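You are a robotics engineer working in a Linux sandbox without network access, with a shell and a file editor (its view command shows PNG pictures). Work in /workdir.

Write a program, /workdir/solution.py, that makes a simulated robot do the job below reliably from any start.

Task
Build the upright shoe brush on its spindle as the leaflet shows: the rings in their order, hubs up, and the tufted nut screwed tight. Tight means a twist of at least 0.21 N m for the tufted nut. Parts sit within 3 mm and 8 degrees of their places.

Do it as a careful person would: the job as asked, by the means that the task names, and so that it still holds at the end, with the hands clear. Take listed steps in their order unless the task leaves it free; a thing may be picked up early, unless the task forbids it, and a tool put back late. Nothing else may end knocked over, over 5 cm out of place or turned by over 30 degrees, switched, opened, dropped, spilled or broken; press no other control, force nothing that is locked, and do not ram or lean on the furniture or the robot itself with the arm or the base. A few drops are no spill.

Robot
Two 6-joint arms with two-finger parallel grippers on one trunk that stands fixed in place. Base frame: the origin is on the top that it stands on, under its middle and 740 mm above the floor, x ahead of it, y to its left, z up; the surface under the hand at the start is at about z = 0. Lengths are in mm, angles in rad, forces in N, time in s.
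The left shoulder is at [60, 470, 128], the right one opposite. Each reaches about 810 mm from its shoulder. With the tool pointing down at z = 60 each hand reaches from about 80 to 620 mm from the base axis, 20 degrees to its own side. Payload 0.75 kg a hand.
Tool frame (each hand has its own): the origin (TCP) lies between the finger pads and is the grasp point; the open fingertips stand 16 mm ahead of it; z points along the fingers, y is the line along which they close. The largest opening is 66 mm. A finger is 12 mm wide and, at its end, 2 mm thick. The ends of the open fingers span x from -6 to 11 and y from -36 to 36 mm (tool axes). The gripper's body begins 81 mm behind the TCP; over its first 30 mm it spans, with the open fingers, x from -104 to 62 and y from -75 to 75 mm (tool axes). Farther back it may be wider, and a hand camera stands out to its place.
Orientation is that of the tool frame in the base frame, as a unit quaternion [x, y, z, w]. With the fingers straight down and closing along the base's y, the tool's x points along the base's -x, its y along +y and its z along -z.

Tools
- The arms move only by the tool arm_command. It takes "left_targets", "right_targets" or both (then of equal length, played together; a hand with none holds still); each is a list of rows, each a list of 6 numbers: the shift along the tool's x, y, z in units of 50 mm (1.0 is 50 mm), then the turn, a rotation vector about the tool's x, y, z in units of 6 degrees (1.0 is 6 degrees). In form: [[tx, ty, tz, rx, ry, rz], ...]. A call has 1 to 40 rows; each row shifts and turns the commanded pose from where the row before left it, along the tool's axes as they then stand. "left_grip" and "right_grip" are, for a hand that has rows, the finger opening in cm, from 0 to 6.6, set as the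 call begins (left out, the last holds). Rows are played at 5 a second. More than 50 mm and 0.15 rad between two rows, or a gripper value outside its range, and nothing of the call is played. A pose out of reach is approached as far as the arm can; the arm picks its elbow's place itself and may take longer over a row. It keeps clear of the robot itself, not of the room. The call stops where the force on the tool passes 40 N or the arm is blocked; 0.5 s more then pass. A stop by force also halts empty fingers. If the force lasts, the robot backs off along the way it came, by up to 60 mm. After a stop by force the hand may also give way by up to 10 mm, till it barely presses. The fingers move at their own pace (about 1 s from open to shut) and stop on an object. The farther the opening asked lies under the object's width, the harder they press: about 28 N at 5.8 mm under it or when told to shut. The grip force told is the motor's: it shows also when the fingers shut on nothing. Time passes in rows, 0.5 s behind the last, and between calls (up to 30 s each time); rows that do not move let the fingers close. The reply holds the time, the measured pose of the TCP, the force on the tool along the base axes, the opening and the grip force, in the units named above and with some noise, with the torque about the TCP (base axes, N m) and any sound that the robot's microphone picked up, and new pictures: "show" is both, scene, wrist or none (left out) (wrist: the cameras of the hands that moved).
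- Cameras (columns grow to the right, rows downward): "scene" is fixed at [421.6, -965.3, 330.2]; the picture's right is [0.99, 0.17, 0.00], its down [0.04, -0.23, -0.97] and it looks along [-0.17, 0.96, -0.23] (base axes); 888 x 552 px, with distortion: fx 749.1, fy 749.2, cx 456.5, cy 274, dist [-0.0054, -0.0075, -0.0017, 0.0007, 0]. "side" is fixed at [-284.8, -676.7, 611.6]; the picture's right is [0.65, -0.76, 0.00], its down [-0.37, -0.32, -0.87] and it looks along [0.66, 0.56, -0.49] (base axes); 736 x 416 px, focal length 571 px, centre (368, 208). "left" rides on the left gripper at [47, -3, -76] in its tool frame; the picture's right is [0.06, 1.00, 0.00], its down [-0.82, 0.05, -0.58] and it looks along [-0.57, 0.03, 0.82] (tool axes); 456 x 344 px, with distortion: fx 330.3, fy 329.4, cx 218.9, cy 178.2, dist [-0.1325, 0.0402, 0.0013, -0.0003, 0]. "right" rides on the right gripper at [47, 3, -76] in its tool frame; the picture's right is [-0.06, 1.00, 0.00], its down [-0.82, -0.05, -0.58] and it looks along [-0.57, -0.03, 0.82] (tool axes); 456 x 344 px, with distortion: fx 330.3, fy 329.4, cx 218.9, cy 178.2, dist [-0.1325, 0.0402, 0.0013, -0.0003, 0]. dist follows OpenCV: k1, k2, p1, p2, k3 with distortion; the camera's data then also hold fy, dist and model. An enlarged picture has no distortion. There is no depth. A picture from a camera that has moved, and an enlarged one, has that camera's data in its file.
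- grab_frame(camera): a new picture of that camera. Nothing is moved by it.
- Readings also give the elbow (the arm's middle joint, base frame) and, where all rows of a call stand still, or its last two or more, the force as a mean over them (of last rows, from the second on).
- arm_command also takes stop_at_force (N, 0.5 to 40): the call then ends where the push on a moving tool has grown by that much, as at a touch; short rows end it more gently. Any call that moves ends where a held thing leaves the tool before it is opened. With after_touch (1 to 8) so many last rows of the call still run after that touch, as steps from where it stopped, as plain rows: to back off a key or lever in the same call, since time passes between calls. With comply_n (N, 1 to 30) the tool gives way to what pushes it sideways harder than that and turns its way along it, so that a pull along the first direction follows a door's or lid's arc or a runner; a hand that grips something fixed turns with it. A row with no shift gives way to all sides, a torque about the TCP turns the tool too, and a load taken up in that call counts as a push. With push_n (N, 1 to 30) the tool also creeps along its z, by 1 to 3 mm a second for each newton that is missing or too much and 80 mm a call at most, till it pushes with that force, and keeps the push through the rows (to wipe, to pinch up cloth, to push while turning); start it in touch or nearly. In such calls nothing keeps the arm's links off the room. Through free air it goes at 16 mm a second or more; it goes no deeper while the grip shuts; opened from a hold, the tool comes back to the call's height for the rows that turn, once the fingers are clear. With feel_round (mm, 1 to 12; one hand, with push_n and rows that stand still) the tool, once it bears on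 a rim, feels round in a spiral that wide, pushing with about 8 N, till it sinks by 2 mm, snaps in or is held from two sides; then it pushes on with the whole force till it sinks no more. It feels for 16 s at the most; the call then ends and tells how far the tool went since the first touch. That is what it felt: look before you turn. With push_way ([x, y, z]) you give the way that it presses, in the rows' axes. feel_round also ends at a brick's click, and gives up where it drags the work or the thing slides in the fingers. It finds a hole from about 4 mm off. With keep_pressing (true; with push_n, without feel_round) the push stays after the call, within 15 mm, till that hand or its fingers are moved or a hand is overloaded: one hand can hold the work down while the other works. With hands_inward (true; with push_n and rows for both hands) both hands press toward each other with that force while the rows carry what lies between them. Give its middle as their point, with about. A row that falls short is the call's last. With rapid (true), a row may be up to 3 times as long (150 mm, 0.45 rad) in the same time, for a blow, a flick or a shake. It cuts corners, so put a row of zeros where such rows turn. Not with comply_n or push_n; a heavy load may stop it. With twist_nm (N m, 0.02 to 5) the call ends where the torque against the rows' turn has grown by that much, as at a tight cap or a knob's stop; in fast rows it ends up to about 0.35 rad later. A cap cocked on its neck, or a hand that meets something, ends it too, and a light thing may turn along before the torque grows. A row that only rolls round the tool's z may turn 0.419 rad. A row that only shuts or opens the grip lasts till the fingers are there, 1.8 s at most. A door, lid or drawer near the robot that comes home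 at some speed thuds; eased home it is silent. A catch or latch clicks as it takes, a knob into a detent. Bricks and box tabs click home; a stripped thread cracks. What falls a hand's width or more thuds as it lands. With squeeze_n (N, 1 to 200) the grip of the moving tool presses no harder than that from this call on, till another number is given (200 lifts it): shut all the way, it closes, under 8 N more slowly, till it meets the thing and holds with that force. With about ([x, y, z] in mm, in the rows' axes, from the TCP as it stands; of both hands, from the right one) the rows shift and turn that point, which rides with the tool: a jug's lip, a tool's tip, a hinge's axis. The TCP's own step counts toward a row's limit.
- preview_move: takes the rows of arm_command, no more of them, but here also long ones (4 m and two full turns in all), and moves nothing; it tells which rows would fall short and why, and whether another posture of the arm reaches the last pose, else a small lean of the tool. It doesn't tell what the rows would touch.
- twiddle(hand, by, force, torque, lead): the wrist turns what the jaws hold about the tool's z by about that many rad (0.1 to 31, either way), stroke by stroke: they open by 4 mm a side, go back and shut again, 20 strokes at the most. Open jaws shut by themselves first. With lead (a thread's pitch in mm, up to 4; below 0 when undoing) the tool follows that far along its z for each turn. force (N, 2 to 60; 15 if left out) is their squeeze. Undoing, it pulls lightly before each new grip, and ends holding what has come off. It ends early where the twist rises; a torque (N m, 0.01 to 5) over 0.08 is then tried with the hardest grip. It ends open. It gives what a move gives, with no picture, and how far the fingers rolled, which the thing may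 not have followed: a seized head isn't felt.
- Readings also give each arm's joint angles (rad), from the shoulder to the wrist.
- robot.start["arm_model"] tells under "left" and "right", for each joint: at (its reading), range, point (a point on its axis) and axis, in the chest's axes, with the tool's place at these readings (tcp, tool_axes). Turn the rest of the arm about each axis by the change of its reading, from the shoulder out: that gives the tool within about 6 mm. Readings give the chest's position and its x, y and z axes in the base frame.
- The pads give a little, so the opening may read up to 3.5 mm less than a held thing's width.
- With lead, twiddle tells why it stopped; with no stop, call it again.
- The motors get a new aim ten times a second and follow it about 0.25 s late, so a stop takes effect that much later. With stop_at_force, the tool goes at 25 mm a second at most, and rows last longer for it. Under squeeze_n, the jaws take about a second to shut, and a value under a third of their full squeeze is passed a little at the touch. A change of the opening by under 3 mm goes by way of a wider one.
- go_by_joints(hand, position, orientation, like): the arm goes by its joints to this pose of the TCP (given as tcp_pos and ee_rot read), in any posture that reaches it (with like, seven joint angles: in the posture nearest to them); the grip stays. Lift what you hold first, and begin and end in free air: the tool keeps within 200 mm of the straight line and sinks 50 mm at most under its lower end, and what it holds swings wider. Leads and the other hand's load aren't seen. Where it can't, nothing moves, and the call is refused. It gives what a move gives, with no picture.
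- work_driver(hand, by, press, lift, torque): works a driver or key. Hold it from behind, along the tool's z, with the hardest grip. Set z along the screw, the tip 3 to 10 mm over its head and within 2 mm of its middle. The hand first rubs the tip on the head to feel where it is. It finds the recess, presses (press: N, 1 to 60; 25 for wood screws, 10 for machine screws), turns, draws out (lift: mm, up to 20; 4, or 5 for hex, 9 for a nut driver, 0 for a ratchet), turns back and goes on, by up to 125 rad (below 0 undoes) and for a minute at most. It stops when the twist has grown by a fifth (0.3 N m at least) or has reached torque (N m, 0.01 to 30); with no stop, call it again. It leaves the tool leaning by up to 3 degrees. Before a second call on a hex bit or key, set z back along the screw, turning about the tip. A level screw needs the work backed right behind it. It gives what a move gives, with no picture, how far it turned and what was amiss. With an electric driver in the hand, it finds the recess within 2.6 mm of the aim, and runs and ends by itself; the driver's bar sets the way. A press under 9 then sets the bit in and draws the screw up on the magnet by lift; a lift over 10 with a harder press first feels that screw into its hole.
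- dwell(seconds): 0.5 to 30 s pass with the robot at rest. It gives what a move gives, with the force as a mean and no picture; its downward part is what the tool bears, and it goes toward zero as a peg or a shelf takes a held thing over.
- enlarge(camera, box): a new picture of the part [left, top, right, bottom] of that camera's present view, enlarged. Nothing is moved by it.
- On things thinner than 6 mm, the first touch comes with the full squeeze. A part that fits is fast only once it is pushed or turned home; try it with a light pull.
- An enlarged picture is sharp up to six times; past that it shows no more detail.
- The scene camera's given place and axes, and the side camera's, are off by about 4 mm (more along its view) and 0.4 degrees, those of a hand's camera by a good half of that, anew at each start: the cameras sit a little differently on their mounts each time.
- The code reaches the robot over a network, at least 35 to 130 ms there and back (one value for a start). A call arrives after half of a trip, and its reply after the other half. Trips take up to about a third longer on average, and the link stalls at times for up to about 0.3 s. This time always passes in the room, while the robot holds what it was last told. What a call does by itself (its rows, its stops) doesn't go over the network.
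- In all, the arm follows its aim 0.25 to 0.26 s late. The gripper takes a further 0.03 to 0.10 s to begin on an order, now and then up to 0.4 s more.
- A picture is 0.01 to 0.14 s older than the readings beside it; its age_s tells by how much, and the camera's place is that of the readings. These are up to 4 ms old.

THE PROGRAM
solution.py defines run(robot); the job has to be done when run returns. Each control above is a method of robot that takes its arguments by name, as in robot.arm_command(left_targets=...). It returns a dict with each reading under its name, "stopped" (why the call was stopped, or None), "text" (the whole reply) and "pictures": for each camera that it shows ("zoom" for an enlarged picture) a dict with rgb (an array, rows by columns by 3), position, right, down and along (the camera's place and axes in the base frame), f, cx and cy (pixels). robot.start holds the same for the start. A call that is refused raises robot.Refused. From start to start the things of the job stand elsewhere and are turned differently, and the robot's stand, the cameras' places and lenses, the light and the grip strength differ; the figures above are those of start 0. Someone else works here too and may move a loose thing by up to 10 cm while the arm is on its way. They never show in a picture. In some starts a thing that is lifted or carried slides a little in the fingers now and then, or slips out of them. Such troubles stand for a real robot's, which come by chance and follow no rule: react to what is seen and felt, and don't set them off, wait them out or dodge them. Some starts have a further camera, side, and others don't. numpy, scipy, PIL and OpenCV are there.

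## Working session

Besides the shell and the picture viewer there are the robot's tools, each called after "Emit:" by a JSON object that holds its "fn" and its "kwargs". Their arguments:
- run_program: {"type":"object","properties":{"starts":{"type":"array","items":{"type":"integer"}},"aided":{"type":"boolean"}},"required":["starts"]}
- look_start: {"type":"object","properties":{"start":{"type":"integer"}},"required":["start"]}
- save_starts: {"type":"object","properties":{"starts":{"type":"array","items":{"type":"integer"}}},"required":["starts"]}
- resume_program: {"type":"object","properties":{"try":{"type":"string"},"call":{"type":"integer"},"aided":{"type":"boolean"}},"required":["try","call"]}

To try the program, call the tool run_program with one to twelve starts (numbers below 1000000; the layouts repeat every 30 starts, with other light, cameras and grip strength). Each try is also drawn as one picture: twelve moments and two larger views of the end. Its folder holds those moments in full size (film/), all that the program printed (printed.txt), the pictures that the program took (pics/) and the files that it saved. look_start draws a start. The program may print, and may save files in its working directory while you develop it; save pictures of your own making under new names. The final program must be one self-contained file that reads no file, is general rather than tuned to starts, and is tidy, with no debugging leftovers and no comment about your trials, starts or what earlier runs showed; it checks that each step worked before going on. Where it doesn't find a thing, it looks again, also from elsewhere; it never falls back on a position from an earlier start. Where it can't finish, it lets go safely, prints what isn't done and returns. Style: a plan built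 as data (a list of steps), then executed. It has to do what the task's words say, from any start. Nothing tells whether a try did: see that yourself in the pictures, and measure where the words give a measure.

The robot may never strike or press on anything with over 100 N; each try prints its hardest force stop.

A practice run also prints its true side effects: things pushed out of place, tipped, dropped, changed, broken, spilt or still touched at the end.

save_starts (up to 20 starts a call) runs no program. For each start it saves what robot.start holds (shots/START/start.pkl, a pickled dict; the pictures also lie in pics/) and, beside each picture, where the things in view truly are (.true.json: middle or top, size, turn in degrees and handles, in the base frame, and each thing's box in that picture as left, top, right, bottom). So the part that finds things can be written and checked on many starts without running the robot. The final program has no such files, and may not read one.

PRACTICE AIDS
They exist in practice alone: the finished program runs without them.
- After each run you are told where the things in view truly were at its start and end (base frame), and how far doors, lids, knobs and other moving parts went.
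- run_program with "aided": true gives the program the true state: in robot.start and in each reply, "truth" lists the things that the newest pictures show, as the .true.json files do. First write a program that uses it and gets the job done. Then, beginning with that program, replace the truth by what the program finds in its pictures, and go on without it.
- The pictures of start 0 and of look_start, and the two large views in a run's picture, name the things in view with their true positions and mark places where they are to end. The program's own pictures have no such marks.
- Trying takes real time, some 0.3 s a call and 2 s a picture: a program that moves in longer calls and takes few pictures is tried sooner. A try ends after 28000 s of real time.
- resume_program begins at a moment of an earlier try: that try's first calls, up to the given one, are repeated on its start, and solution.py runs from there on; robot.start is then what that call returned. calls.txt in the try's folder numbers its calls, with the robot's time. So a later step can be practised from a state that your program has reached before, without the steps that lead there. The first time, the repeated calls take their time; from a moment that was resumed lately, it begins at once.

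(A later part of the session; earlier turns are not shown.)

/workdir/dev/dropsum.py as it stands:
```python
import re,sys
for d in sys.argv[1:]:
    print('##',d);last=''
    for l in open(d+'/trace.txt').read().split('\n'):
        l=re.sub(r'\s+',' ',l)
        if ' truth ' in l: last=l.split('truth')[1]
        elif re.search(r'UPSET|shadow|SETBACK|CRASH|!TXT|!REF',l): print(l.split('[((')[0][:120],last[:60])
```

```bash
cd /workdir; wc -l src/*.py; ls dev; python dev/dropsum.py runs/028_start*
```

```text
   10 src/00_head.py
  368 src/10_core.py
  189 src/20_room.py
  220 src/30_see.py
   58 src/40_calib.py
  108 src/50_stock.py
  143 src/60_handle.py
  204 src/65_fallen.py
  208 src/70_spindle.py
  133 src/80_nut.py
   56 src/90_plan.py
 1697 total
_all.py
_t.py
base.py
build.sh
dropsum.py
ed.py
fit1.py
fit2.py
lint.py
mont.py
nutsum.py
off.py
plan_survey.py
spots.npy
t_cal.py
t_cal2.py
t_geo.py
t_geo2.py
t_log.py
t_low.py
t_mos.py
t_nut.py
t_nut2.py
t_plan.py
t_sh.py
t_spot.py
t_stray.py
trace.py
x_close.py
x_drop.py
x_noise.py
x_nut.py
x_survey.py
## runs/028_start20
 65.9 #47 UPSET drive collar 90 34   1:((209,-30,19),90,90)
 88.2 #56 shadow drive collar [215.7 -32.5 19.9] [ 1. -0. -0.05] 0.87 f004  1:((209,-30,19),90,90)
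 128.6 #80 shadow drive collar [218.5 -38.6 7.7] [-0.01 0.03 1. ] 0.95 f005  1:((211,-35,7),-119,0)
 151.0 #96 UPSET stiff ring 90 34   2:((51,-149,55),-86,1)
 170.7 #105 shadow stiff ring [105. 133.9 27. ] [ 0.85 -0.52 0.08] 0.76 f009  2:((98,135,27),61,90)
 211.9 #129 shadow stiff ring [118.6 120.8 6.5] [ 0. -0. 1.] 0.85 f010  2:((108,124,12),41,0)
 231.7 #143 !TXT heard: thud  6:((154,-158,226),-29,0)
 233.2 #144 UPSET fibre ring 0 235   6:((151,-154,12),-32,0)
 242.3 #152 shadow fibre ring [ 158.6 -156.7 8.6] [-0.04 0.07 1. ] 0.92 f014  6:((151,-154,12),-32,0)
 271.4 #169 UPSET soft ring 135 75   5:((152,-6,12),-93,0)
 291.2 #178 shadow soft ring [160.9 -8.4 8.7] [-0.07 -0.05 1. ] 0.90 f018  5:((152,-6,12),-93,0)
 321.1 #193 UPSET clamp washer 135 75   8:((266,115,6),6,180)
 336.8 #201 shadow clamp washer [276.7 111.1 5.5] [ 0. -0. 1.] 0.70 f022  8:((266,115,6),6,180)
 364.3 #220 UPSET tufted nut 90 34   9:((212,-232,15),-164,90)
 380.3 #228 shadow tufted nut [ 218.8 -238.2 15.5] [-0.26 0.96 0.09] 0.85 f026  9:((212,-232,15),-164,90)
 420.9 #254 shadow tufted nut [ 222.5 -239.6 12. ] [-0.1 0.04 0.99] 0.78 f027  9:((217,-236,16),-150,0)
## runs/028_start22
 48.3 #32 !SETBACK the drive collar is not where it was seen  1:((251,120,7),-63,0)
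 62.6 #41 shadow drive collar [214.8 98.7 7. ] [0. 0. 1.] 0.93 f002  1:((209,96,7),-62,0)
 86.7 #57 UPSET stiff ring 90 34   4:((364,288,26),163,90)
 105.0 #65 shadow stiff ring [369. 294.9 26.7] [-0.23 -0.97 0.02] 0.80 f006  4:((364,288,26),163,90)
 143.8 #89 shadow stiff ring [361.2 280.5 6.5] [0. 0. 1.] 0.86 f007  4:((357,277,12),120,0)
 162.1 #104 !TXT heard: thud  6:((293,35,225),14,0)
 163.4 #105 UPSET fibre ring 0 235   6:((292,34,12),14,0)
 178.6 #113 shadow fibre ring [298.7 37.6 7.8] [-0.05 -0.01 1. ] 0.92 f011  6:((292,34,12),14,0)
 206.1 #130 UPSET soft ring 135 75   5:((373,-225,12),120,0)
 226.4 #138 shadow soft ring [ 378.3 -223.6 8.1] [-0. -0.06 1. ] 0.89 f015  5:((373,-225,12),120,0)
 255.8 #155 UPSET clamp washer 135 75   8:((224,200,15),97,90)
 274.1 #163 shadow clamp washer [228.3 202.5 15.6] [ 1. 0.08 -0. ] 0.53 f019  8:((224,200,15),97,90)
 293.6 #171 shadow clamp washer [228.2 202.7 15.6] [ 1. 0.05 -0. ] 0.53 f020  8:((224,200,15),97,90)
 319.1 #183 shadow clamp washer [441.2 90.8 30.5] [-0.9 -0.05 0.43] 0.02 f021  8:((224,200,15),97,90)
 323.4 #185 !SETBACK no clamp washer was found standing on the table  8:((224,200,15),97,90)
 341.5 #200 !TXT heard: thud  9:((75,174,245),-106,0)
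 343.1 #201 UPSET tufted nut 0 235   9:((79,179,16),-113,0)
 354.2 #209 shadow tufted nut [ 82.4 180.5 10.5] [ 0. -0. 1.] 0.77 f025  9:((79,179,16),-113,0)
## runs/028_start23
 72.5 #47 UPSET drive collar 135 75   1:((55,-135,7),160,0)
 94.4 #55 shadow drive collar [ 58.7 -135.2 7. ] [-0. 0. 1.] 0.92 f004  1:((55,-135,7),160,0)
 124.0 #74 UPSET stiff ring 90 34   4:((367,234,26),89,90)
 136.8 #82 shadow stiff ring [365.2 234.4 26.6] [ 1. -0.08 0. ] 0.79 f008  4:((367,234,26),89,90)
 174.8 #104 shadow stiff ring [359.6 239.6 6.5] [-0. 0. 1.] 0.86 f009  4:((357,240,12),-136,0)
 193.0 #119 !TXT heard: thud  3:((417,140,225),-75,0)
 194.4 #120 UPSET fibre ring 0 235   3:((417,140,12),-75,0)
 211.1 #128 shadow fibre ring [419.4 140.4 7.6] [-0.03 -0.03 1. ] 0.93 f013  3:((417,140,12),-75,0)
 235.5 #144 UPSET soft ring 90 34   7:((230,255,27),-107,90)
 249.5 #152 shadow soft ring [227.4 255.9 26.6] [ 0.96 -0.26 -0. ] 0.90 f017  7:((230,255,27),-107,90)
 284.4 #174 shadow soft ring [238. 238.8 8.5] [-0.03 -0.07 1. ] 0.89 f018  7:((237,239,12),37,0)
 302.5 #187 !TXT heard: thud  8:((157,160,234),180,0)
 303.9 #188 UPSET clamp washer 0 235   8:((158,160,6),180,0)
 315.9 #196 shadow clamp washer [161.1 160. 5.5] [ 0. -0. -1.] 0.64 f022  8:((158,160,6),180,0)
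 331.0 #204 shadow clamp washer [160.8 161. 5.5] [ 0. -0. 1.] 0.60 f023  8:((158,160,6),180,0)
 352.4 #214 shadow clamp washer [227.9 13.5 15.7] [ 0.8 -0.03 -0.61] 0.00 f024  8:((158,160,6),180,0)
 370.4 #220 !SETBACK no clamp washer was found standing on the table  8:((158,160,6),180,0)
 396.3 #235 UPSET tufted nut 90 34   9:((115,-18,61),5,0)
 414.9 #244 shadow tufted nut [118.8 119.5 15.4] [ 0.27 -0.96 0.08] 0.79 f028  9:((117,117,15),-165,90)
 456.1 #268 shadow tufted nut [322.5 341. 10.6] [-0. 0. 1.] 0.78 f029  9:((321,340,16),60,0)
## runs/028_start24
 72.0 #47 UPSET drive collar 135 75   1:((220,-66,7),91,0)
 92.5 #55 shadow drive collar [219.5 -67. 7. ] [0. 0. 1.] 0.93 f004  1:((220,-66,7),91,0)
 119.8 #72 UPSET stiff ring 135 75   4:((185,142,12),105,0)
 133.6 #80 shadow stiff ring [183.6 140.3 6.5] [-0. 0. 1.] 0.85 f008  4:((185,142,12),105,0)
 161.6 #95 UPSET fibre ring 135 75   6:((182,-208,12),-102,0)
 176.6 #103 shadow fibre ring [ 181.8 -208.1 7.7] [-0.01 -0.05 1. ] 0.94 f012  6:((182,-208,12),-102,0)
 208.8 #120 UPSET soft ring 90 34   5:((274,11,27),-45,90)
 222.9 #128 shadow soft ring [270.3 7.3 26.6] [ 0.71 0.71 -0. ] 0.87 f016  5:((274,11,27),-45,90)
 271.0 #152 shadow soft ring [281.5 23.6 8.7] [-0.07 0.04 1. ] 0.90 f017  5:((283,24,12),157,0)
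 302.8 #169 UPSET clamp washer 135 75   8:((51,-132,15),-105,90)
 323.4 #177 shadow clamp washer [ 50.1 -131.8 10.5] [ 0.34 -0.01 0.94] 0.65 f021  8:((51,-132,15),-105,90)
 351.3 #191 shadow clamp washer [ 49.2 -131.5 12.3] [-0.47 0.08 -0.88] 0.65 f022  8:((51,-132,15),-105,90)
 372.4 #200 !SETBACK no clamp washer was found standing on the table  8:((51,-132,15),-105,90)
 395.7 #215 UPSET tufted nut 90 34   9:((358,-83,14),92,113)
 414.7 #223 shadow tufted nut [359.4 -81.5 17.2] [-0.89 -0.33 -0.32] 0.89 f026  9:((358,-83,14),92,113)
 454.9 #245 shadow tufted nut [324. -82.5 11.1] [-0.04 -0.02 1. ] 0.80 f027  9:((325,-83,16),120,0)
## runs/028_start26
 65.0 #44 !TXT heard: thud  1:((283,-225,232),90,0)
 66.7 #45 UPSET drive collar 0 235   1:((296,-221,7),102,0)
 82.7 #53 shadow drive collar [ 291.7 -217.9 7. ] [-0. -0. 1.] 0.93 f004  1:((296,-221,7),102,0)
 108.2 #70 UPSET stiff ring 90 34   4:((271,291,27),90,90)
 121.4 #78 shadow stiff ring [263.3 291.4 26.6] [ 1. -0.09 0. ] 0.75 f008  4:((271,291,27),90,90)
 164.8 #106 shadow stiff ring [282.9 279.1 6.5] [0. 0. 1.] 0.84 f009  4:((287,278,12),-111,0)
 191.1 #121 UPSET fibre ring 135 75   6:((87,-39,12),133,0)
 202.2 #127 shadow fibre ring [ 82.7 -37.2 8.2] [-0.06 -0.02 1. ] 0.93 f013  6:((87,-39,12),133,0)
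 227.2 #142 UPSET soft ring 135 75   7:((318,338,12),-154,0)
 240.5 #150 shadow soft ring [313.8 337.5 7.4] [-0. -0.03 1. ] 0.88 f017  7:((318,338,12),-154,0)
 262.6 #166 UPSET clamp washer 90 34   8:((480,111,6),-123,180)
 275.6 #172 shadow clamp washer [474.5 109.1 8.2] [ 0.18 -0. -0.98] 0.75 f021  8:((480,111,6),-123,180)
 301.2 #189 UPSET tufted nut 90 34   9:((170,-177,15),-45,90)
 316.3 #197 shadow tufted nut [ 164.2 -176.7 15.2] [0.74 0.67 0.06] 0.79 f025  9:((170,-177,15),-45,90)
 361.0 #221 shadow tufted nut [ 162.6 -177.3 11. ] [-0.01 -0.03 1. ] 0.77 f026  9:((166,-180,16),136,0)
## runs/028_start28
 68.4 #47 UPSET drive collar 135 75   1:((251,-140,7),-131,0)
 85.8 #55 shadow drive collar [ 246.4 -143.9 7. ] [ 0. 0. -1.] 0.91 f004  1:((251,-140,7),-131,0)
 113.8 #74 UPSET stiff ring 135 75   4:((108,104,12),-91,0)
 129.0 #82 shadow stiff ring [105.9 101.3 6.5] [0. 0. 1.] 0.84 f008  4:((108,104,12),-91,0)
 155.9 #97 UPSET fibre ring 135 75   6:((226,-198,12),76,0)
 170.8 #105 shadow fibre ring [ 221.8 -202.6 7.2] [ 0. -0.03 1. ] 0.94 f012  6:((226,-198,12),76,0)
 201.8 #120 UPSET soft ring 135 75   7:((209,92,12),149,0)
 217.4 #128 shadow soft ring [206.7 88.4 8.1] [ 0.04 -0.05 1. ] 0.88 f016  7:((209,92,12),149,0)
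 241.2 #144 UPSET clamp washer 90 34   8:((349,364,15),165,90)
 255.4 #152 shadow clamp washer [348.6 360.8 15.6] [ 0.25 0.97 -0. ] 0.55 f020  8:((349,364,15),165,90)
 265.1 #156 shadow clamp washer [388.4 179.6 26.1] [ 0.45 -0.13 0.88] 0.00 f021  8:((349,364,15),165,90)
 277.6 #164 shadow clamp washer [349.4 360.3 15.6] [0.29 0.96 0. ] 0.55 f022  8:((349,364,15),165,90)
 300.8 #174 shadow clamp washer [403.2 176.2 28. ] [-0.62 -0.02 -0.78] 0.48 f023  8:((349,364,15),165,90)
 334.2 #185 shadow clamp washer [394.8 156.3 15.6] [-0.11 0.77 -0.63] 0.00 f024  8:((349,364,15),165,90)
 340.1 #187 !SETBACK no clamp washer was found standing on the table  8:((349,364,15),165,90)
 363.5 #202 UPSET tufted nut 135 75   9:((210,-92,16),151,0)
 383.3 #210 shadow tufted nut [207.1 -96.1 10.8] [-0. -0.02 1. ] 0.77 f028  9:((210,-92,16),151,0)
```

```bash
cd /workdir; cat src/00_head.py src/10_core.py src/20_room.py
```

```text
"""Builds the upright shoe brush on its spindle."""
from collections import namedtuple
from functools import partial
from itertools import islice, product

import cv2
import numpy as np
from numpy.linalg import norm
from scipy.optimize import minimize
from scipy.spatial.transform import Rotation


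class Setback(Exception):
    """A step did not work out; the message says what was seen or felt."""


# ---------------------------------------------------------------- geometry

UP = np.array([0.0, 0.0, 1.0])


def turn_z(angle):
    c, s, m = np.cos(angle), np.sin(angle), np.zeros(np.shape(angle) + (3, 3))
    m[..., 0, 0], m[..., 0, 1], m[..., 1, 0], m[..., 1, 1], m[..., 2, 2] = c, -s, s, c, 1
    return m


def turn_y(angle):
    c, s, m = np.cos(angle), np.sin(angle), np.zeros(np.shape(angle) + (3, 3))
    m[..., 0, 0], m[..., 0, 2], m[..., 2, 0], m[..., 2, 2], m[..., 1, 1] = c, s, -s, c, 1
    return m


def turn(vector):
    return Rotation.from_rotvec(vector).as_matrix()


def turn_vector(matrix):
    return Rotation.from_matrix(matrix).as_rotvec()


def unit(vector):
    return vector / norm(vector, axis=-1, keepdims=True)


def wrap(angle, period=360.0):
    return (angle + period / 2) % period - period / 2


def heading(vector):
    return np.degrees(np.arctan2(vector[1], vector[0]))


def toward(degrees):
    return turn_z(np.radians(degrees))[..., 0]


def at_height(point, z):
    return np.array([point[0], point[1], z], float)


def tool_axes(yaw, lean):
    """Fingers down with the camera toward yaw, then leaned so that the camera comes over them."""
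    return turn_z(np.radians(yaw + 180)) @ turn_y(np.radians(180 + lean))


def circle(radius, z, count, start=0.0):
    return toward(start + np.arange(count) * 360 / count) * radius + UP * z


def gap_to_rod(points, a, b, radius):
    a, b = np.asarray(a, float), np.asarray(b, float)
    t = np.clip((points - a) @ (b - a) / ((b - a) @ (b - a)), 0, 1)
    return norm(points - a - t[..., None] * (b - a), axis=-1) - radius


def gap_to_post(points, place, radius, top):
    side, over = norm(points[..., :2] - place[:2], axis=-1) - radius, points[..., 2] - top
    return np.hypot(np.maximum(side, 0), np.maximum(over, 0)) + np.minimum(np.maximum(side, over), 0)


# -------------------------------------------------------------------- arms

UPPER_ARM, FOREARM, HAND, KINK = np.hypot(300, 60), 300.0, 199.7, np.arctan2(60, 300)
LONGEST_REACH, OPEN = 600.0, 66.0
SAG = np.array([0, 2.9, 2.9, 22, 21, 0]) * 1e-3        # rad for each N m of weight
STICTION = np.array([5, 11, 8, 3, 3, 6]) * 1e-3        # rad that a moving joint trails
PINCH = np.array([3.5, 0.0, 13.0])                     # middle of the pads' ends, tool frame
BODY_BALLS = np.array([[0, y, -93, 24] for y in (-56, -28, 0, 28, 56)]
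                      + [[47, 0, -80, 17], [-12, 0, -130, 38], [0, 0, -168, 36],
                         [-52, 0, -135, 22], [-84, 0, -123, 33]], float)
FINGER_BALLS = np.array([[2, 0, 7, 7], [1, 2, -8, 11], [0, 6, -30, 18], [0, 9, -55, 26]], float)


def pinch_pose(point, yaw, lean):
    axes = tool_axes(yaw, lean)
    return point - axes @ PINCH, axes


def gaze_pose(target, distance, yaw, lean):
    """A pose in which the camera sees a target between the fingertips, so far beyond them."""
    slant = np.radians(lean - 26)
    return pinch_pose(target + distance * (UP * np.cos(slant) - toward(yaw) * np.sin(slant)), yaw, lean)


def raised(pose, height):
    return pose[0] + UP * height, pose[1]


class Arm:
    """One arm. 'Read' joints are the motors'; poses are true ones, through the calibration."""

    def __init__(self, robot, side):
        self.robot, self.side, self.sign = robot, side, 1 if side == "right" else -1
        model = robot.start["arm_model"][side]
        self.shoulder = np.array(model["point"][1]) + np.round(robot.start["chest position"])
        self.limits = np.delete(np.array(model["range"]), 2, axis=0)
        self.errors = np.zeros(15)        # joint offsets, base shift, camera shift, camera turn
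        self.way = np.zeros(6)            # for each joint, to which side it last moved
        self.bias = np.zeros(3)           # what the hand has been found to fall short by, here
        self.load = None
        self.note(robot.start)
        self.forget_aim()
        picture = robot.start["pictures"][side]
        position, axes = self.read_pose
        self.mount = axes.T @ (picture["position"] - position), axes.T @ camera_axes(picture)
        self.eye = self.mount[0]

    def chain(self, q):
        """Pivots and axes of the six joints, and the tool's pose."""
        waist = turn_z(self.sign * q[..., 0])
        fore = waist @ turn_y(q[..., 1] + q[..., 2])
        rolled = fore @ turn_z(self.sign * q[..., 3])
        tool = rolled @ turn_y(q[..., 4]) @ turn_z(self.sign * q[..., 5])
        elbow = self.shoulder + (waist @ turn_y(q[..., 1] + KINK))[..., 2] * UPPER_ARM
        wrist = elbow + fore[..., 2] * FOREARM
        pivots = [self.shoulder, self.shoulder, elbow, wrist, wrist, wrist]
        axes = [self.sign * waist[..., 2], waist[..., 1], waist[..., 1],
                self.sign * fore[..., 2], rolled[..., 1], self.sign * tool[..., 2]]
        return pivots, axes, wrist + tool[..., 2] * HAND, tool

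    def solve(self, position, axes):
        """Ideal joints for a pose, with the elbow up."""
        w = position - axes[:, 2] * HAND - self.shoulder
        span = min(norm(w), UPPER_ARM + FOREARM - 0.01)
        waist = np.arctan2(w[1], w[0])
        shoulder = (np.arctan2(np.hypot(w[0], w[1]), w[2]) - KINK
                    - np.arccos((UPPER_ARM ** 2 + span ** 2 - FOREARM ** 2) / (2 * UPPER_ARM * span)))
        elbow = np.arccos((span ** 2 - UPPER_ARM ** 2 - FOREARM ** 2) / (2 * UPPER_ARM * FOREARM)) + KINK
        m = (turn_z(waist) @ turn_y(shoulder + elbow)).T @ axes
        return np.array([self.sign * waist, shoulder, elbow, self.sign * np.arctan2(m[1, 2], m[0, 2]),
                         np.arccos(np.clip(m[2, 2], -1, 1)), self.sign * np.arctan2(m[2, 1], -m[2, 0])])

    def joints_for(self, position, axes, reach=LONGEST_REACH):
        """Read joints at which the tool truly has this pose; None if there are none."""
        position = position - self.errors[6:9]
        if not 110 < norm(position - axes[:, 2] * HAND - self.shoulder) < reach:
            return None
        q = self.solve(position, axes) - self.errors[:6]
        inside = np.all(q > self.limits[:, 0] + 0.04) and np.all(q < self.limits[:, 1] - 0.04)
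        return q if inside and q[4] > 0.15 and abs(q[3]) < 2.2 else None

    def pose(self, q=None):
        position, axes = self.chain((self.q if q is None else q) + self.errors[:6])[2:]
        return position + self.errors[6:9], axes

    def point(self, in_tool):
        position, axes = self.pose()
        return position + axes @ in_tool

    def camera_in_tool(self):
        return self.eye + self.errors[9:12], turn(self.errors[12:15]) @ self.mount[1]

    def sag(self, q):
        pivots, axes, _, tool = self.chain(q)
        shoulder, elbow, wrist = pivots[1:4]
        masses = [(1, 0.79, shoulder + (elbow - shoulder) * 0.68), (2, 0.73, elbow + (wrist - elbow) * 0.62),
                  (4, 0.12, wrist + tool[:, 2] * 47), (5, 0.6, wrist + tool @ [-24, 0, 108])]
        moments = [sum(kg * (c - pivots[j]) for link, kg, c in masses if link >= j) for j in range(6)]
        return SAG * np.sum(np.cross(moments, -UP * 9.81e-3) * axes, axis=1)

    def balls(self, q, opening):
        """Centres and radii of balls that cover fingers (the first eight), hand, load and arm."""
        pivots, _, position, axes = self.chain(np.atleast_2d(q) + self.errors[:6])
        finger = FINGER_BALLS + [0, opening / 2, 0, 0]
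        hand = [finger, finger * [1, -1, 1, 1], BODY_BALLS] + ([self.load.balls()] if self.load else [])
        hand = np.vstack(hand)
        elbow, wrist = pivots[2][:, None], pivots[3][:, None]
        centres = [position[:, None] + hand[:, :3] @ axes.transpose(0, 2, 1),
                   wrist + (elbow - wrist) * np.linspace(0, 1, 7)[:, None],
                   elbow + (self.shoulder - elbow) * np.linspace(0.2, 1, 5)[:, None]]
        return np.concatenate(centres, axis=1) + self.errors[6:9], np.r_[hand[:, 3], [42.0] * 12]

    def note(self, reply):
        side = self.side
        self.read_pose = (np.array(reply[side + "_tcp_pos"]),
                          Rotation.from_quat(reply[side + "_ee_rot"]).as_matrix())
        self.q = self.solve(*self.read_pose)
        self.opening = reply[side + "_grip_width"]
        self.twist = -np.dot(reply[side + "_ft_torque"], self.read_pose[1][:, 2])
        self.stopped = reply["stopped"]
        if self.stopped or "out of reach" in reply["text"]:
            self.forget_aim()

    def forget_aim(self):
        """Rows count from the commanded pose, which is now known only roughly."""
        self.aim, self.goal, self.aim_known = self.read_pose, self.q, False

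    def command(self, q):
        """The joints to ask for so that the arm, sagging and sticking, comes to rest at q."""
        self.way, self.goal = np.clip(self.way + (q - self.goal) / 0.003, -1, 1), q
        return q - self.sag(q) + STICTION * self.way

    def swing(self, q):
        """A short move by the joints, which land more exactly than rows do."""
        command = self.command(q)
        position, axes = self.chain(command)[2:]
        try:
            reply = self.robot.go_by_joints(hand=self.side, position=position.tolist(),
                                            orientation=Rotation.from_matrix(axes).as_quat().tolist(),
                                            like=np.insert(q, 2, 0).tolist())
            self.aim, self.aim_known = (position, axes), True
            self.note(reply)
        except self.robot.Refused:
            self.play([command])

    def play(self, commands, grip=None, **options):
        """Send joint commands as rows, split where a row would be too long."""
        position, axes = self.aim
        rows = []
        for q in commands:
            target, target_axes = self.chain(q)[2:]
            shift, spin = target - position, turn_vector(axes.T @ target_axes)
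            count = int(max(norm(shift) / 48, norm(spin) / 0.145)) + 1
            for _ in range(count):
                rows.append(np.r_[axes.T @ shift / count / 50, np.degrees(spin) / count / 6].tolist())
                axes = axes @ turn(spin / count)
            position, axes = target, target_axes
        self.aim = position, axes
        self.send(rows, grip, **options)

    def send(self, rows, grip=None, **options):
        if grip is not None:
            options[self.side + "_grip"] = float(grip) / 10
        for first in range(0, len(rows), 40):
            self.note(self.robot.arm_command(**{self.side + "_targets": rows[first:first + 40]}, **options))
            if self.stopped:
                break

    def grip(self, opening, **options):
        self.send([[0.0] * 6], opening, **options)

    def roll(self, degrees, per_row=23.0, **options):
        count = int(abs(degrees) / per_row) + 1
        self.aim = self.aim[0], self.aim[1] @ turn_z(np.radians(degrees))
        self.command(self.goal + np.eye(6)[5] * self.sign * np.radians(degrees))
        self.send([[0, 0, 0, 0, 0, float(degrees) / count / 6]] * count, **options)

    def need(self, position, axes):
        q = self.joints_for(position, axes, LONGEST_REACH + 4)
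        if q is None:
            raise Setback("the %s hand cannot reach %s" % (self.side, np.round(position)))
        return q

    def miss(self, position, axes):
        return self.point(PINCH) - position - axes @ PINCH

    def step(self, position, axes):
        """One short, exact move. Tells by how much the fingers miss the pose."""
        self.swing(self.need(position + self.bias, axes))
        return self.miss(position, axes)

    def settle(self, position, axes, within=0.6, tries=4):
        """Come to rest on a pose, each joint against its friction, ready to go down."""
        way = np.where(self.solve(position - UP * 5, axes) - self.solve(position, axes) < -1e-5, -1, 1)
        for attempt in range(tries):
            self.swing(self.need(position + self.bias, axes) - way * 0.008)
            miss = self.step(position, axes)
            if norm(miss[:2]) < within and abs(miss[2]) < 2 * within:
                break
            self.bias = self.bias - np.clip(miss, -6, 6) * (0.6 if attempt else 0.9)

    def ease(self, position, axes):
        """Having settled on a pose, stop leaning on the joints' friction, and keep its height."""
        lift = 0.0
        for _ in range(3):
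            self.goal, self.way = self.need(position + self.bias + UP * lift, axes), np.zeros(6)
            self.swing(self.goal)
            high = self.miss(position, axes)[2]
            if abs(high) < 1.5:
                break
            lift -= high

    def glide(self, position, axes, pace=10.0, **options):
        """Go straight to a pose, so many mm a row. Tells by how much the fingers miss it."""
        start, start_axes = self.pose(self.goal)
        shift, spin = position + self.bias - start, turn_vector(axes @ start_axes.T)
        shares = np.linspace(0, 1, int(max(norm(shift), norm(spin) * 100) / pace) + 2)[1:]
        joints = [self.need(start + shift * share, turn(spin * share) @ start_axes) for share in shares]
        self.play([self.command(q) for q in joints], **options)
        return self.miss(position, axes)


# ---------------------------------------------------------------- pictures

def camera_axes(picture):
    axes = np.column_stack([picture["right"], picture["down"], picture["along"]])
    return Rotation.from_matrix(axes).as_matrix()


class View:
    """A hand camera's picture without distortion, with the joints at which it was taken."""

    def __init__(self, arm, picture):
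        self.arm, self.f, self.centre = arm, picture["f"], np.array([picture["cx"], picture["cy"]])
        self.rgb = np.ascontiguousarray(picture["rgb"])
        if "dist" in picture:
            lens = np.array([[self.f, 0, picture["cx"]], [0, picture["fy"], picture["cy"]], [0, 0, 1]])
            ideal = lens.copy()
            ideal[1, 1] = self.f
            self.rgb = cv2.undistort(self.rgb, lens, np.array(picture["dist"], float), None, ideal)
        axes = camera_axes(picture) @ arm.mount[1].T
        self.q = arm.solve(picture["position"] - axes @ arm.mount[0], axes)
        self.soft = cv2.GaussianBlur(np.sqrt(self.rgb.astype(np.float32) + 8), (0, 0), 0.9)
        down, right = np.gradient(self.soft, axis=(0, 1))
        xx, yy, xy = (np.sum(a * b, axis=2) for a, b in ((right, right), (down, down), (right, down)))
        self.grain = np.dstack([xx - yy, 2 * xy]) / (xx + yy + 3 * np.percentile(xx + yy, 35) + 0.008)[..., None]
        self.grain = self.grain.astype(np.float32)   # edge directions, their angles doubled
        self.update()

    def update(self):
        """Place the camera by the arm's present calibration."""
        self.tool = self.arm.pose(self.q)
        shift, axes = self.arm.camera_in_tool()
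        self.position, self.axes = self.tool[0] + self.tool[1] @ shift, self.tool[1] @ axes

    def local(self, points):
        return (points - self.position) @ self.axes

    def pixel(self, points):
        local = self.local(points)
        return self.centre + self.f * local[..., :2] / np.maximum(local[..., 2:], 1.0)

    def on_level(self, pixels, z):
        rays = (pixels - self.centre) / self.f @ self.axes.T[:2] + self.axes[:, 2]
        return self.position + rays * (z - self.position[2]) / np.minimum(rays[..., 2:], -1e-3)

    def scale(self, point):
        """Pixels for each mm at a point."""
        return self.f / max(self.local(point)[2], 1.0)

    def shows(self, pixels, border=1):
        size = np.array(self.rgb.shape[1::-1])
        return np.all((pixels >= border) & (pixels <= size - 1 - border), axis=-1)

    def sample(self, pixels, image=None):
        image = self.soft if image is None else image
        flat = np.clip(pixels.reshape(-1, 2), -9, 9999).astype(np.float32)
        padded = np.resize(flat, (-(-len(flat) // 1024), 1024, 2))
        values = cv2.remap(image, padded, None, cv2.INTER_LINEAR, borderMode=cv2.BORDER_REPLICATE)
        return values.reshape(-1, *image.shape[2:])[:len(flat)].reshape(pixels.shape[:-1] + image.shape[2:])


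def wide_view(arm):
    return View(arm, arm.robot.grab_frame(camera=arm.side)["pictures"][arm.side])


def close_view(arm, point, radius):
    """An enlarged picture of what lies within a radius of a point."""
    lens = arm.robot.start["pictures"][arm.side]
    size = np.array(lens["rgb"].shape[1::-1])
    (position, axes), (shift, spin) = arm.pose(), arm.camera_in_tool()
    local = (point - position - axes @ shift) @ (axes @ spin)
    depth = max(local[2], 30.0)
    half = size * np.clip(lens["f"] * radius / depth / size[1], 1 / 12, 1 / 2)
    middle = np.clip([lens["cx"], lens["cy"]] + lens["f"] * local[:2] / depth, half, size - half)
    box = np.round(np.r_[middle - half, middle + half]).astype(int).tolist()
    return View(arm, arm.robot.enlarge(camera=arm.side, box=box)["pictures"]["zoom"])


# ---------------------------------------------------------------- the room

# A kind has its radius up to its shoulder, and a flat face on top. The rest tells how it is taken:
# the width, the height of the pads, how far they go past its axis, and the lean of the hand.
Kind = namedtuple("Kind", "name radius shoulder height face width pinch past lean")
SPINDLE = Kind("spindle", 58.0, 14.0, 199.0, 3.0, 12.0, 62.0, 5.0, 48)
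COLLAR = Kind("drive collar", 20.0, 14.0, 14.0, 20.0, 36.0, 8.0, 0.0, 42)
STIFF = Kind("stiff ring", 27.0, 13.0, 23.0, 12.0, 21.5, 19.0, 0.0, 28)
FIBRE = STIFF._replace(name="fibre ring")
SOFT = STIFF._replace(name="soft ring")
WASHER = Kind("clamp washer", 16.0, 11.0, 11.0, 16.0, 29.0, 7.0, 0.0, 28)
NUT = Kind("tufted nut", 15.0, 21.0, 29.2, 9.05, 28.3, 7.0, 3.0, 0)
SEAT = 26.0                               # top of the spindle's boss
LEAFLET_WIDTH, LEAFLET_HEIGHT, LEAFLET_LEAN = 420.0, 265.0, np.radians(33)


class Thing:
    """A part or the spindle: the middle of its foot, and the heading of its hexagon's flats."""

    def __init__(self, kind, place, yaw=None):
        self.kind, self.place, self.yaw = kind, place, yaw
        self.sightings = []
        self.hold = None                  # its foot and axes in the tool frame, while it is held
        self.bulges = []                  # radius and top of whatever stands out from its usual shape

    def balls(self):
        foot, axes = self.hold
        centres = circle(self.kind.radius - 8, 8, 8) @ axes.T + foot
        return np.column_stack([centres, [8.0] * 8])

    def gap(self, points):
        posts = [(self.kind.radius, self.kind.shoulder), (max(self.kind.face, 7), self.kind.height)]
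        return np.min([gap_to_post(points, self.place, *post) for post in posts + self.bulges], axis=0)


def grasp_pose(thing, yaw, lean):
    return pinch_pose(thing.place + UP * thing.kind.pinch + toward(yaw) * thing.kind.past, yaw, lean)


def carry_pose(thing, foot, yaw):
    """The pose in which a held thing is upright, with its foot at a point and its flats toward yaw."""
    axes = turn_z(np.radians(yaw)) @ thing.hold[1].T
    return foot - axes @ thing.hold[0], axes


def joint_line(ends, steps):
    return np.vstack([np.linspace(a, b, int(np.max(np.abs(b - a) / steps)) + 3) for a, b in zip(ends, ends[1:])])


class Room:
    """What stands where, and ways through it."""

    def __init__(self, robot):
        self.robot, self.arms = robot, [Arm(robot, "left"), Arm(robot, "right")]
        self.things = []                  # those that stand on the table
        self.stack = []                   # those that sit on the spindle
        self.spindle = None
        self.leaflet = None               # its front left corner, and the heading of its back
        self.walls = np.array([np.inf, np.inf])   # ahead and to the left
        self.edges = -self.walls          # of the table, behind and to the right
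        self.records = []                 # groups of sightings, each of one thing at one place
        self.missed_at = np.array([480.0, 40, 0])   # where a search begins
        self.turned = 0.0                 # degrees that the nut has been screwed on
        self.free_twists = []             # what the wrist's motor shows while the nut runs free
        self.unsure = False               # whether the present step has had a setback

    def seat(self):
        return SEAT + sum(kind.height for kind in self.stack)

    def other(self, arm):
        return self.arms[arm is self.arms[0]]

    def fixtures(self, points):
        """The gaps from points to the robot's mast and foot plates, the walls and the leaflet."""
        gaps = [gap_to_rod(points, [0, 0, 90], [-200, 0, 600], 22), gap_to_post(points, UP * 0, 52, 105),
                np.min(self.walls - points[..., :2], axis=-1)]
        gaps += [gap_to_post(points, arm.shoulder - [back, 0, 0], 106, 22) for arm in self.arms for back in (0, 110)]
        if self.leaflet:
            back, left, z = np.moveaxis((points - self.leaflet[0]) @ turn_z(np.radians(self.leaflet[1])), -1, 0)
            face = z * np.sin(LEAFLET_LEAN) - back * np.cos(LEAFLET_LEAN)
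            gaps.append(np.max([left, -left - LEAFLET_WIDTH, face, z - LEAFLET_HEIGHT], axis=0))
        return np.min(gaps, axis=0)

    def clearance(self, arm, q, opening, ignore=(), alone=False):
        """For each row of joints, the gap of each of the arm's balls to the nearest obstacle."""
        centres, radii = arm.balls(q, opening)
        other = self.other(arm)
        gaps = [self.fixtures(centres), gap_to_post(centres, other.shoulder, 85, 170)]
        gaps += [thing.gap(centres) for thing in self.things if thing not in ignore]
        if self.turned and self.spindle not in ignore:
            gaps.append(gap_to_post(centres, self.spindle.place, NUT.radius, SPINDLE.height + NUT.height))
        if not alone:
            theirs, their_radii = other.balls(other.q, other.opening)
            gaps.append(np.min(norm(centres[:, :, None] - theirs[0], axis=-1) - their_radii, axis=-1) - 10)
        gaps = np.min(gaps, axis=0)
        gaps[:, :-8] = np.minimum(gaps[:, :-8], gap_to_post(centres[:, :-8], arm.shoulder, 70, 170))
        return gaps - radii

    def free_way(self, arm, ends, margin):
        """Tells whether the joint line through these postures keeps clear."""
        q = joint_line(ends, [0.035] * 5 + [0.12])
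        centres, radii = arm.balls(q, arm.opening)
        gaps = np.minimum(self.clearance(arm, q, arm.opening), centres[..., 2] - radii)
        from_ends = [gaps[i] - 2 + 0.15 * norm(centres - centres[i], axis=-1) for i in (0, -1)]
        return np.all(gaps > np.minimum(margin, np.minimum(*from_ends)))

    def find_way(self, arm, goal):
        chance = np.random.default_rng(1)
        for margin in (40, 25, 15):
            if self.free_way(arm, [arm.q, goal], margin):
                return [goal]
            for spread in np.linspace(0.1, 1, 150):
                shares = [[0.5], [0.1, 0.9], [0.1], [0.9]][chance.integers(4)]
                detour = spread * (np.array([0, -0.7, 0.1, 0, 0.3, 0]) + chance.normal(0, 0.35, 6))
                vias = [np.clip(arm.q + (goal - arm.q) * share + detour, arm.limits[:, 0] + 0.1,
                                arm.limits[:, 1] - 0.1) for share in shares]
                if all(q[2] > 0.5 and q[4] > 0.3 for q in vias) and self.free_way(arm, [arm.q, *vias, goal], margin):
                    return vias + [goal]
        raise Setback("the %s arm has no free way" % arm.side)

    def travel(self, arm, goal, grip=None):
        """Take an arm to a posture, round whatever is in the way."""
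        if not arm.aim_known:
            arm.swing(arm.q)
        commands, last, arm.bias = [], arm.q, np.zeros(3)
        for via in self.find_way(arm, goal):
            positions, axes = arm.pose(np.linspace(last, via, 21))
            steps = norm(np.diff(positions, axis=0), axis=1) / 46
            turns = norm(turn_vector(axes[:-1].transpose(0, 2, 1) @ axes[1:]), axis=1) / 0.14
            effort = np.r_[0, np.cumsum(np.maximum(steps, turns) + 1e-6)]
            shares = np.interp(np.linspace(0, effort[-1], int(effort[-1]) + 2)[1:], effort, np.linspace(0, 1, 21))
            commands += [arm.command(last + (via - last) * share) for share in np.r_[shares, 1]]
            last = via
        arm.play(commands, grip)
        if not arm.stopped and np.abs(arm.q - goal).max() > 0.05:
            arm.swing(goal)

    def low_way(self, arm, *ends):
        """Postures on the way through these in which the load stays upright and as low as is safe; or None."""
        thing, poses, heights = arm.load, [], []
        for position, axes in zip(*arm.pose(joint_line([arm.q, *ends], [0.06, 0.06, 0.06, 0.1, 0.1, 0.13]))):
            foot = position + axes @ thing.hold[0]
            poses.append(carry_pose(thing, at_height(foot, 0), heading(axes @ thing.hold[1][:, 0])))
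            levels = ((z, arm.joints_for(*raised(poses[-1], z))) for z in range(45, 300, 15))
            heights.append(next((z for z, q in levels
                                 if q is not None and self.clearance(arm, q, arm.opening).min() > 22), np.inf))
        heights[-1], count = foot[2], np.arange(len(heights))
        if max(heights) == np.inf:
            return None
        ramped = np.max(heights - 30 * np.abs(count - count[:, None]), axis=1)
        way = [arm.joints_for(*raised(pose, z)) for pose, z in zip(poses, ramped)] + [ends[-1]]
        if any(q is None for q in way) or np.abs(np.diff(way, axis=0)).max() > 0.5:
            return None
        return way if self.free_way(arm, [arm.q] + way, 15) else None

    def park(self, arm):
        rest = np.array([0.4, -0.35, 1.6, 0, 1.9, arm.q[5]])
        if np.abs(arm.q - rest).max() > 0.1:
            self.travel(arm, rest)

    def go(self, arm, pose, grip=None):
        self.park(self.other(arm))
        goal = arm.need(*pose)
        if arm.load:
            way = self.low_way(arm, goal) or self.low_way(arm, np.r_[arm.q[:5], goal[5]], goal) or []
            arm.play([arm.command(q) for q in way])
        self.travel(arm, goal, grip)

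    def choose(self, arm, pose_for, options, rises=(0,), opening=OPEN, ignore=(), least=3.0):
        """The handiest option whose pose the arm can take, also raised by each rise; or None."""
        best, lowest = None, np.inf
        for option in options:
            pose = pose_for(option)
            joints = [arm.joints_for(*raised(pose, rise)) for rise in rises]
            if any(q is None or abs(q[5]) > 2.85 for q in joints):
                continue
            q = np.array(joints)
            gap = self.clearance(arm, q, opening, ignore, alone=True).min()
            strain = np.abs(q[:, 3]) + 2 * np.maximum(1 - q[:, 2], 0) + 2 * np.maximum(0.7 - q[:, 4], 0)
            detour = (0.4 if arm.load else 0.12) * np.abs(q[0] - arm.q).max()
            cost = strain.max() + detour - min(gap, least + 18) / 10
            if gap > least and cost < lowest:
                best, lowest = option, cost
        return best

    def by_nearness(self, place):
        return sorted(self.arms, key=lambda arm: norm(place - arm.shoulder))
```

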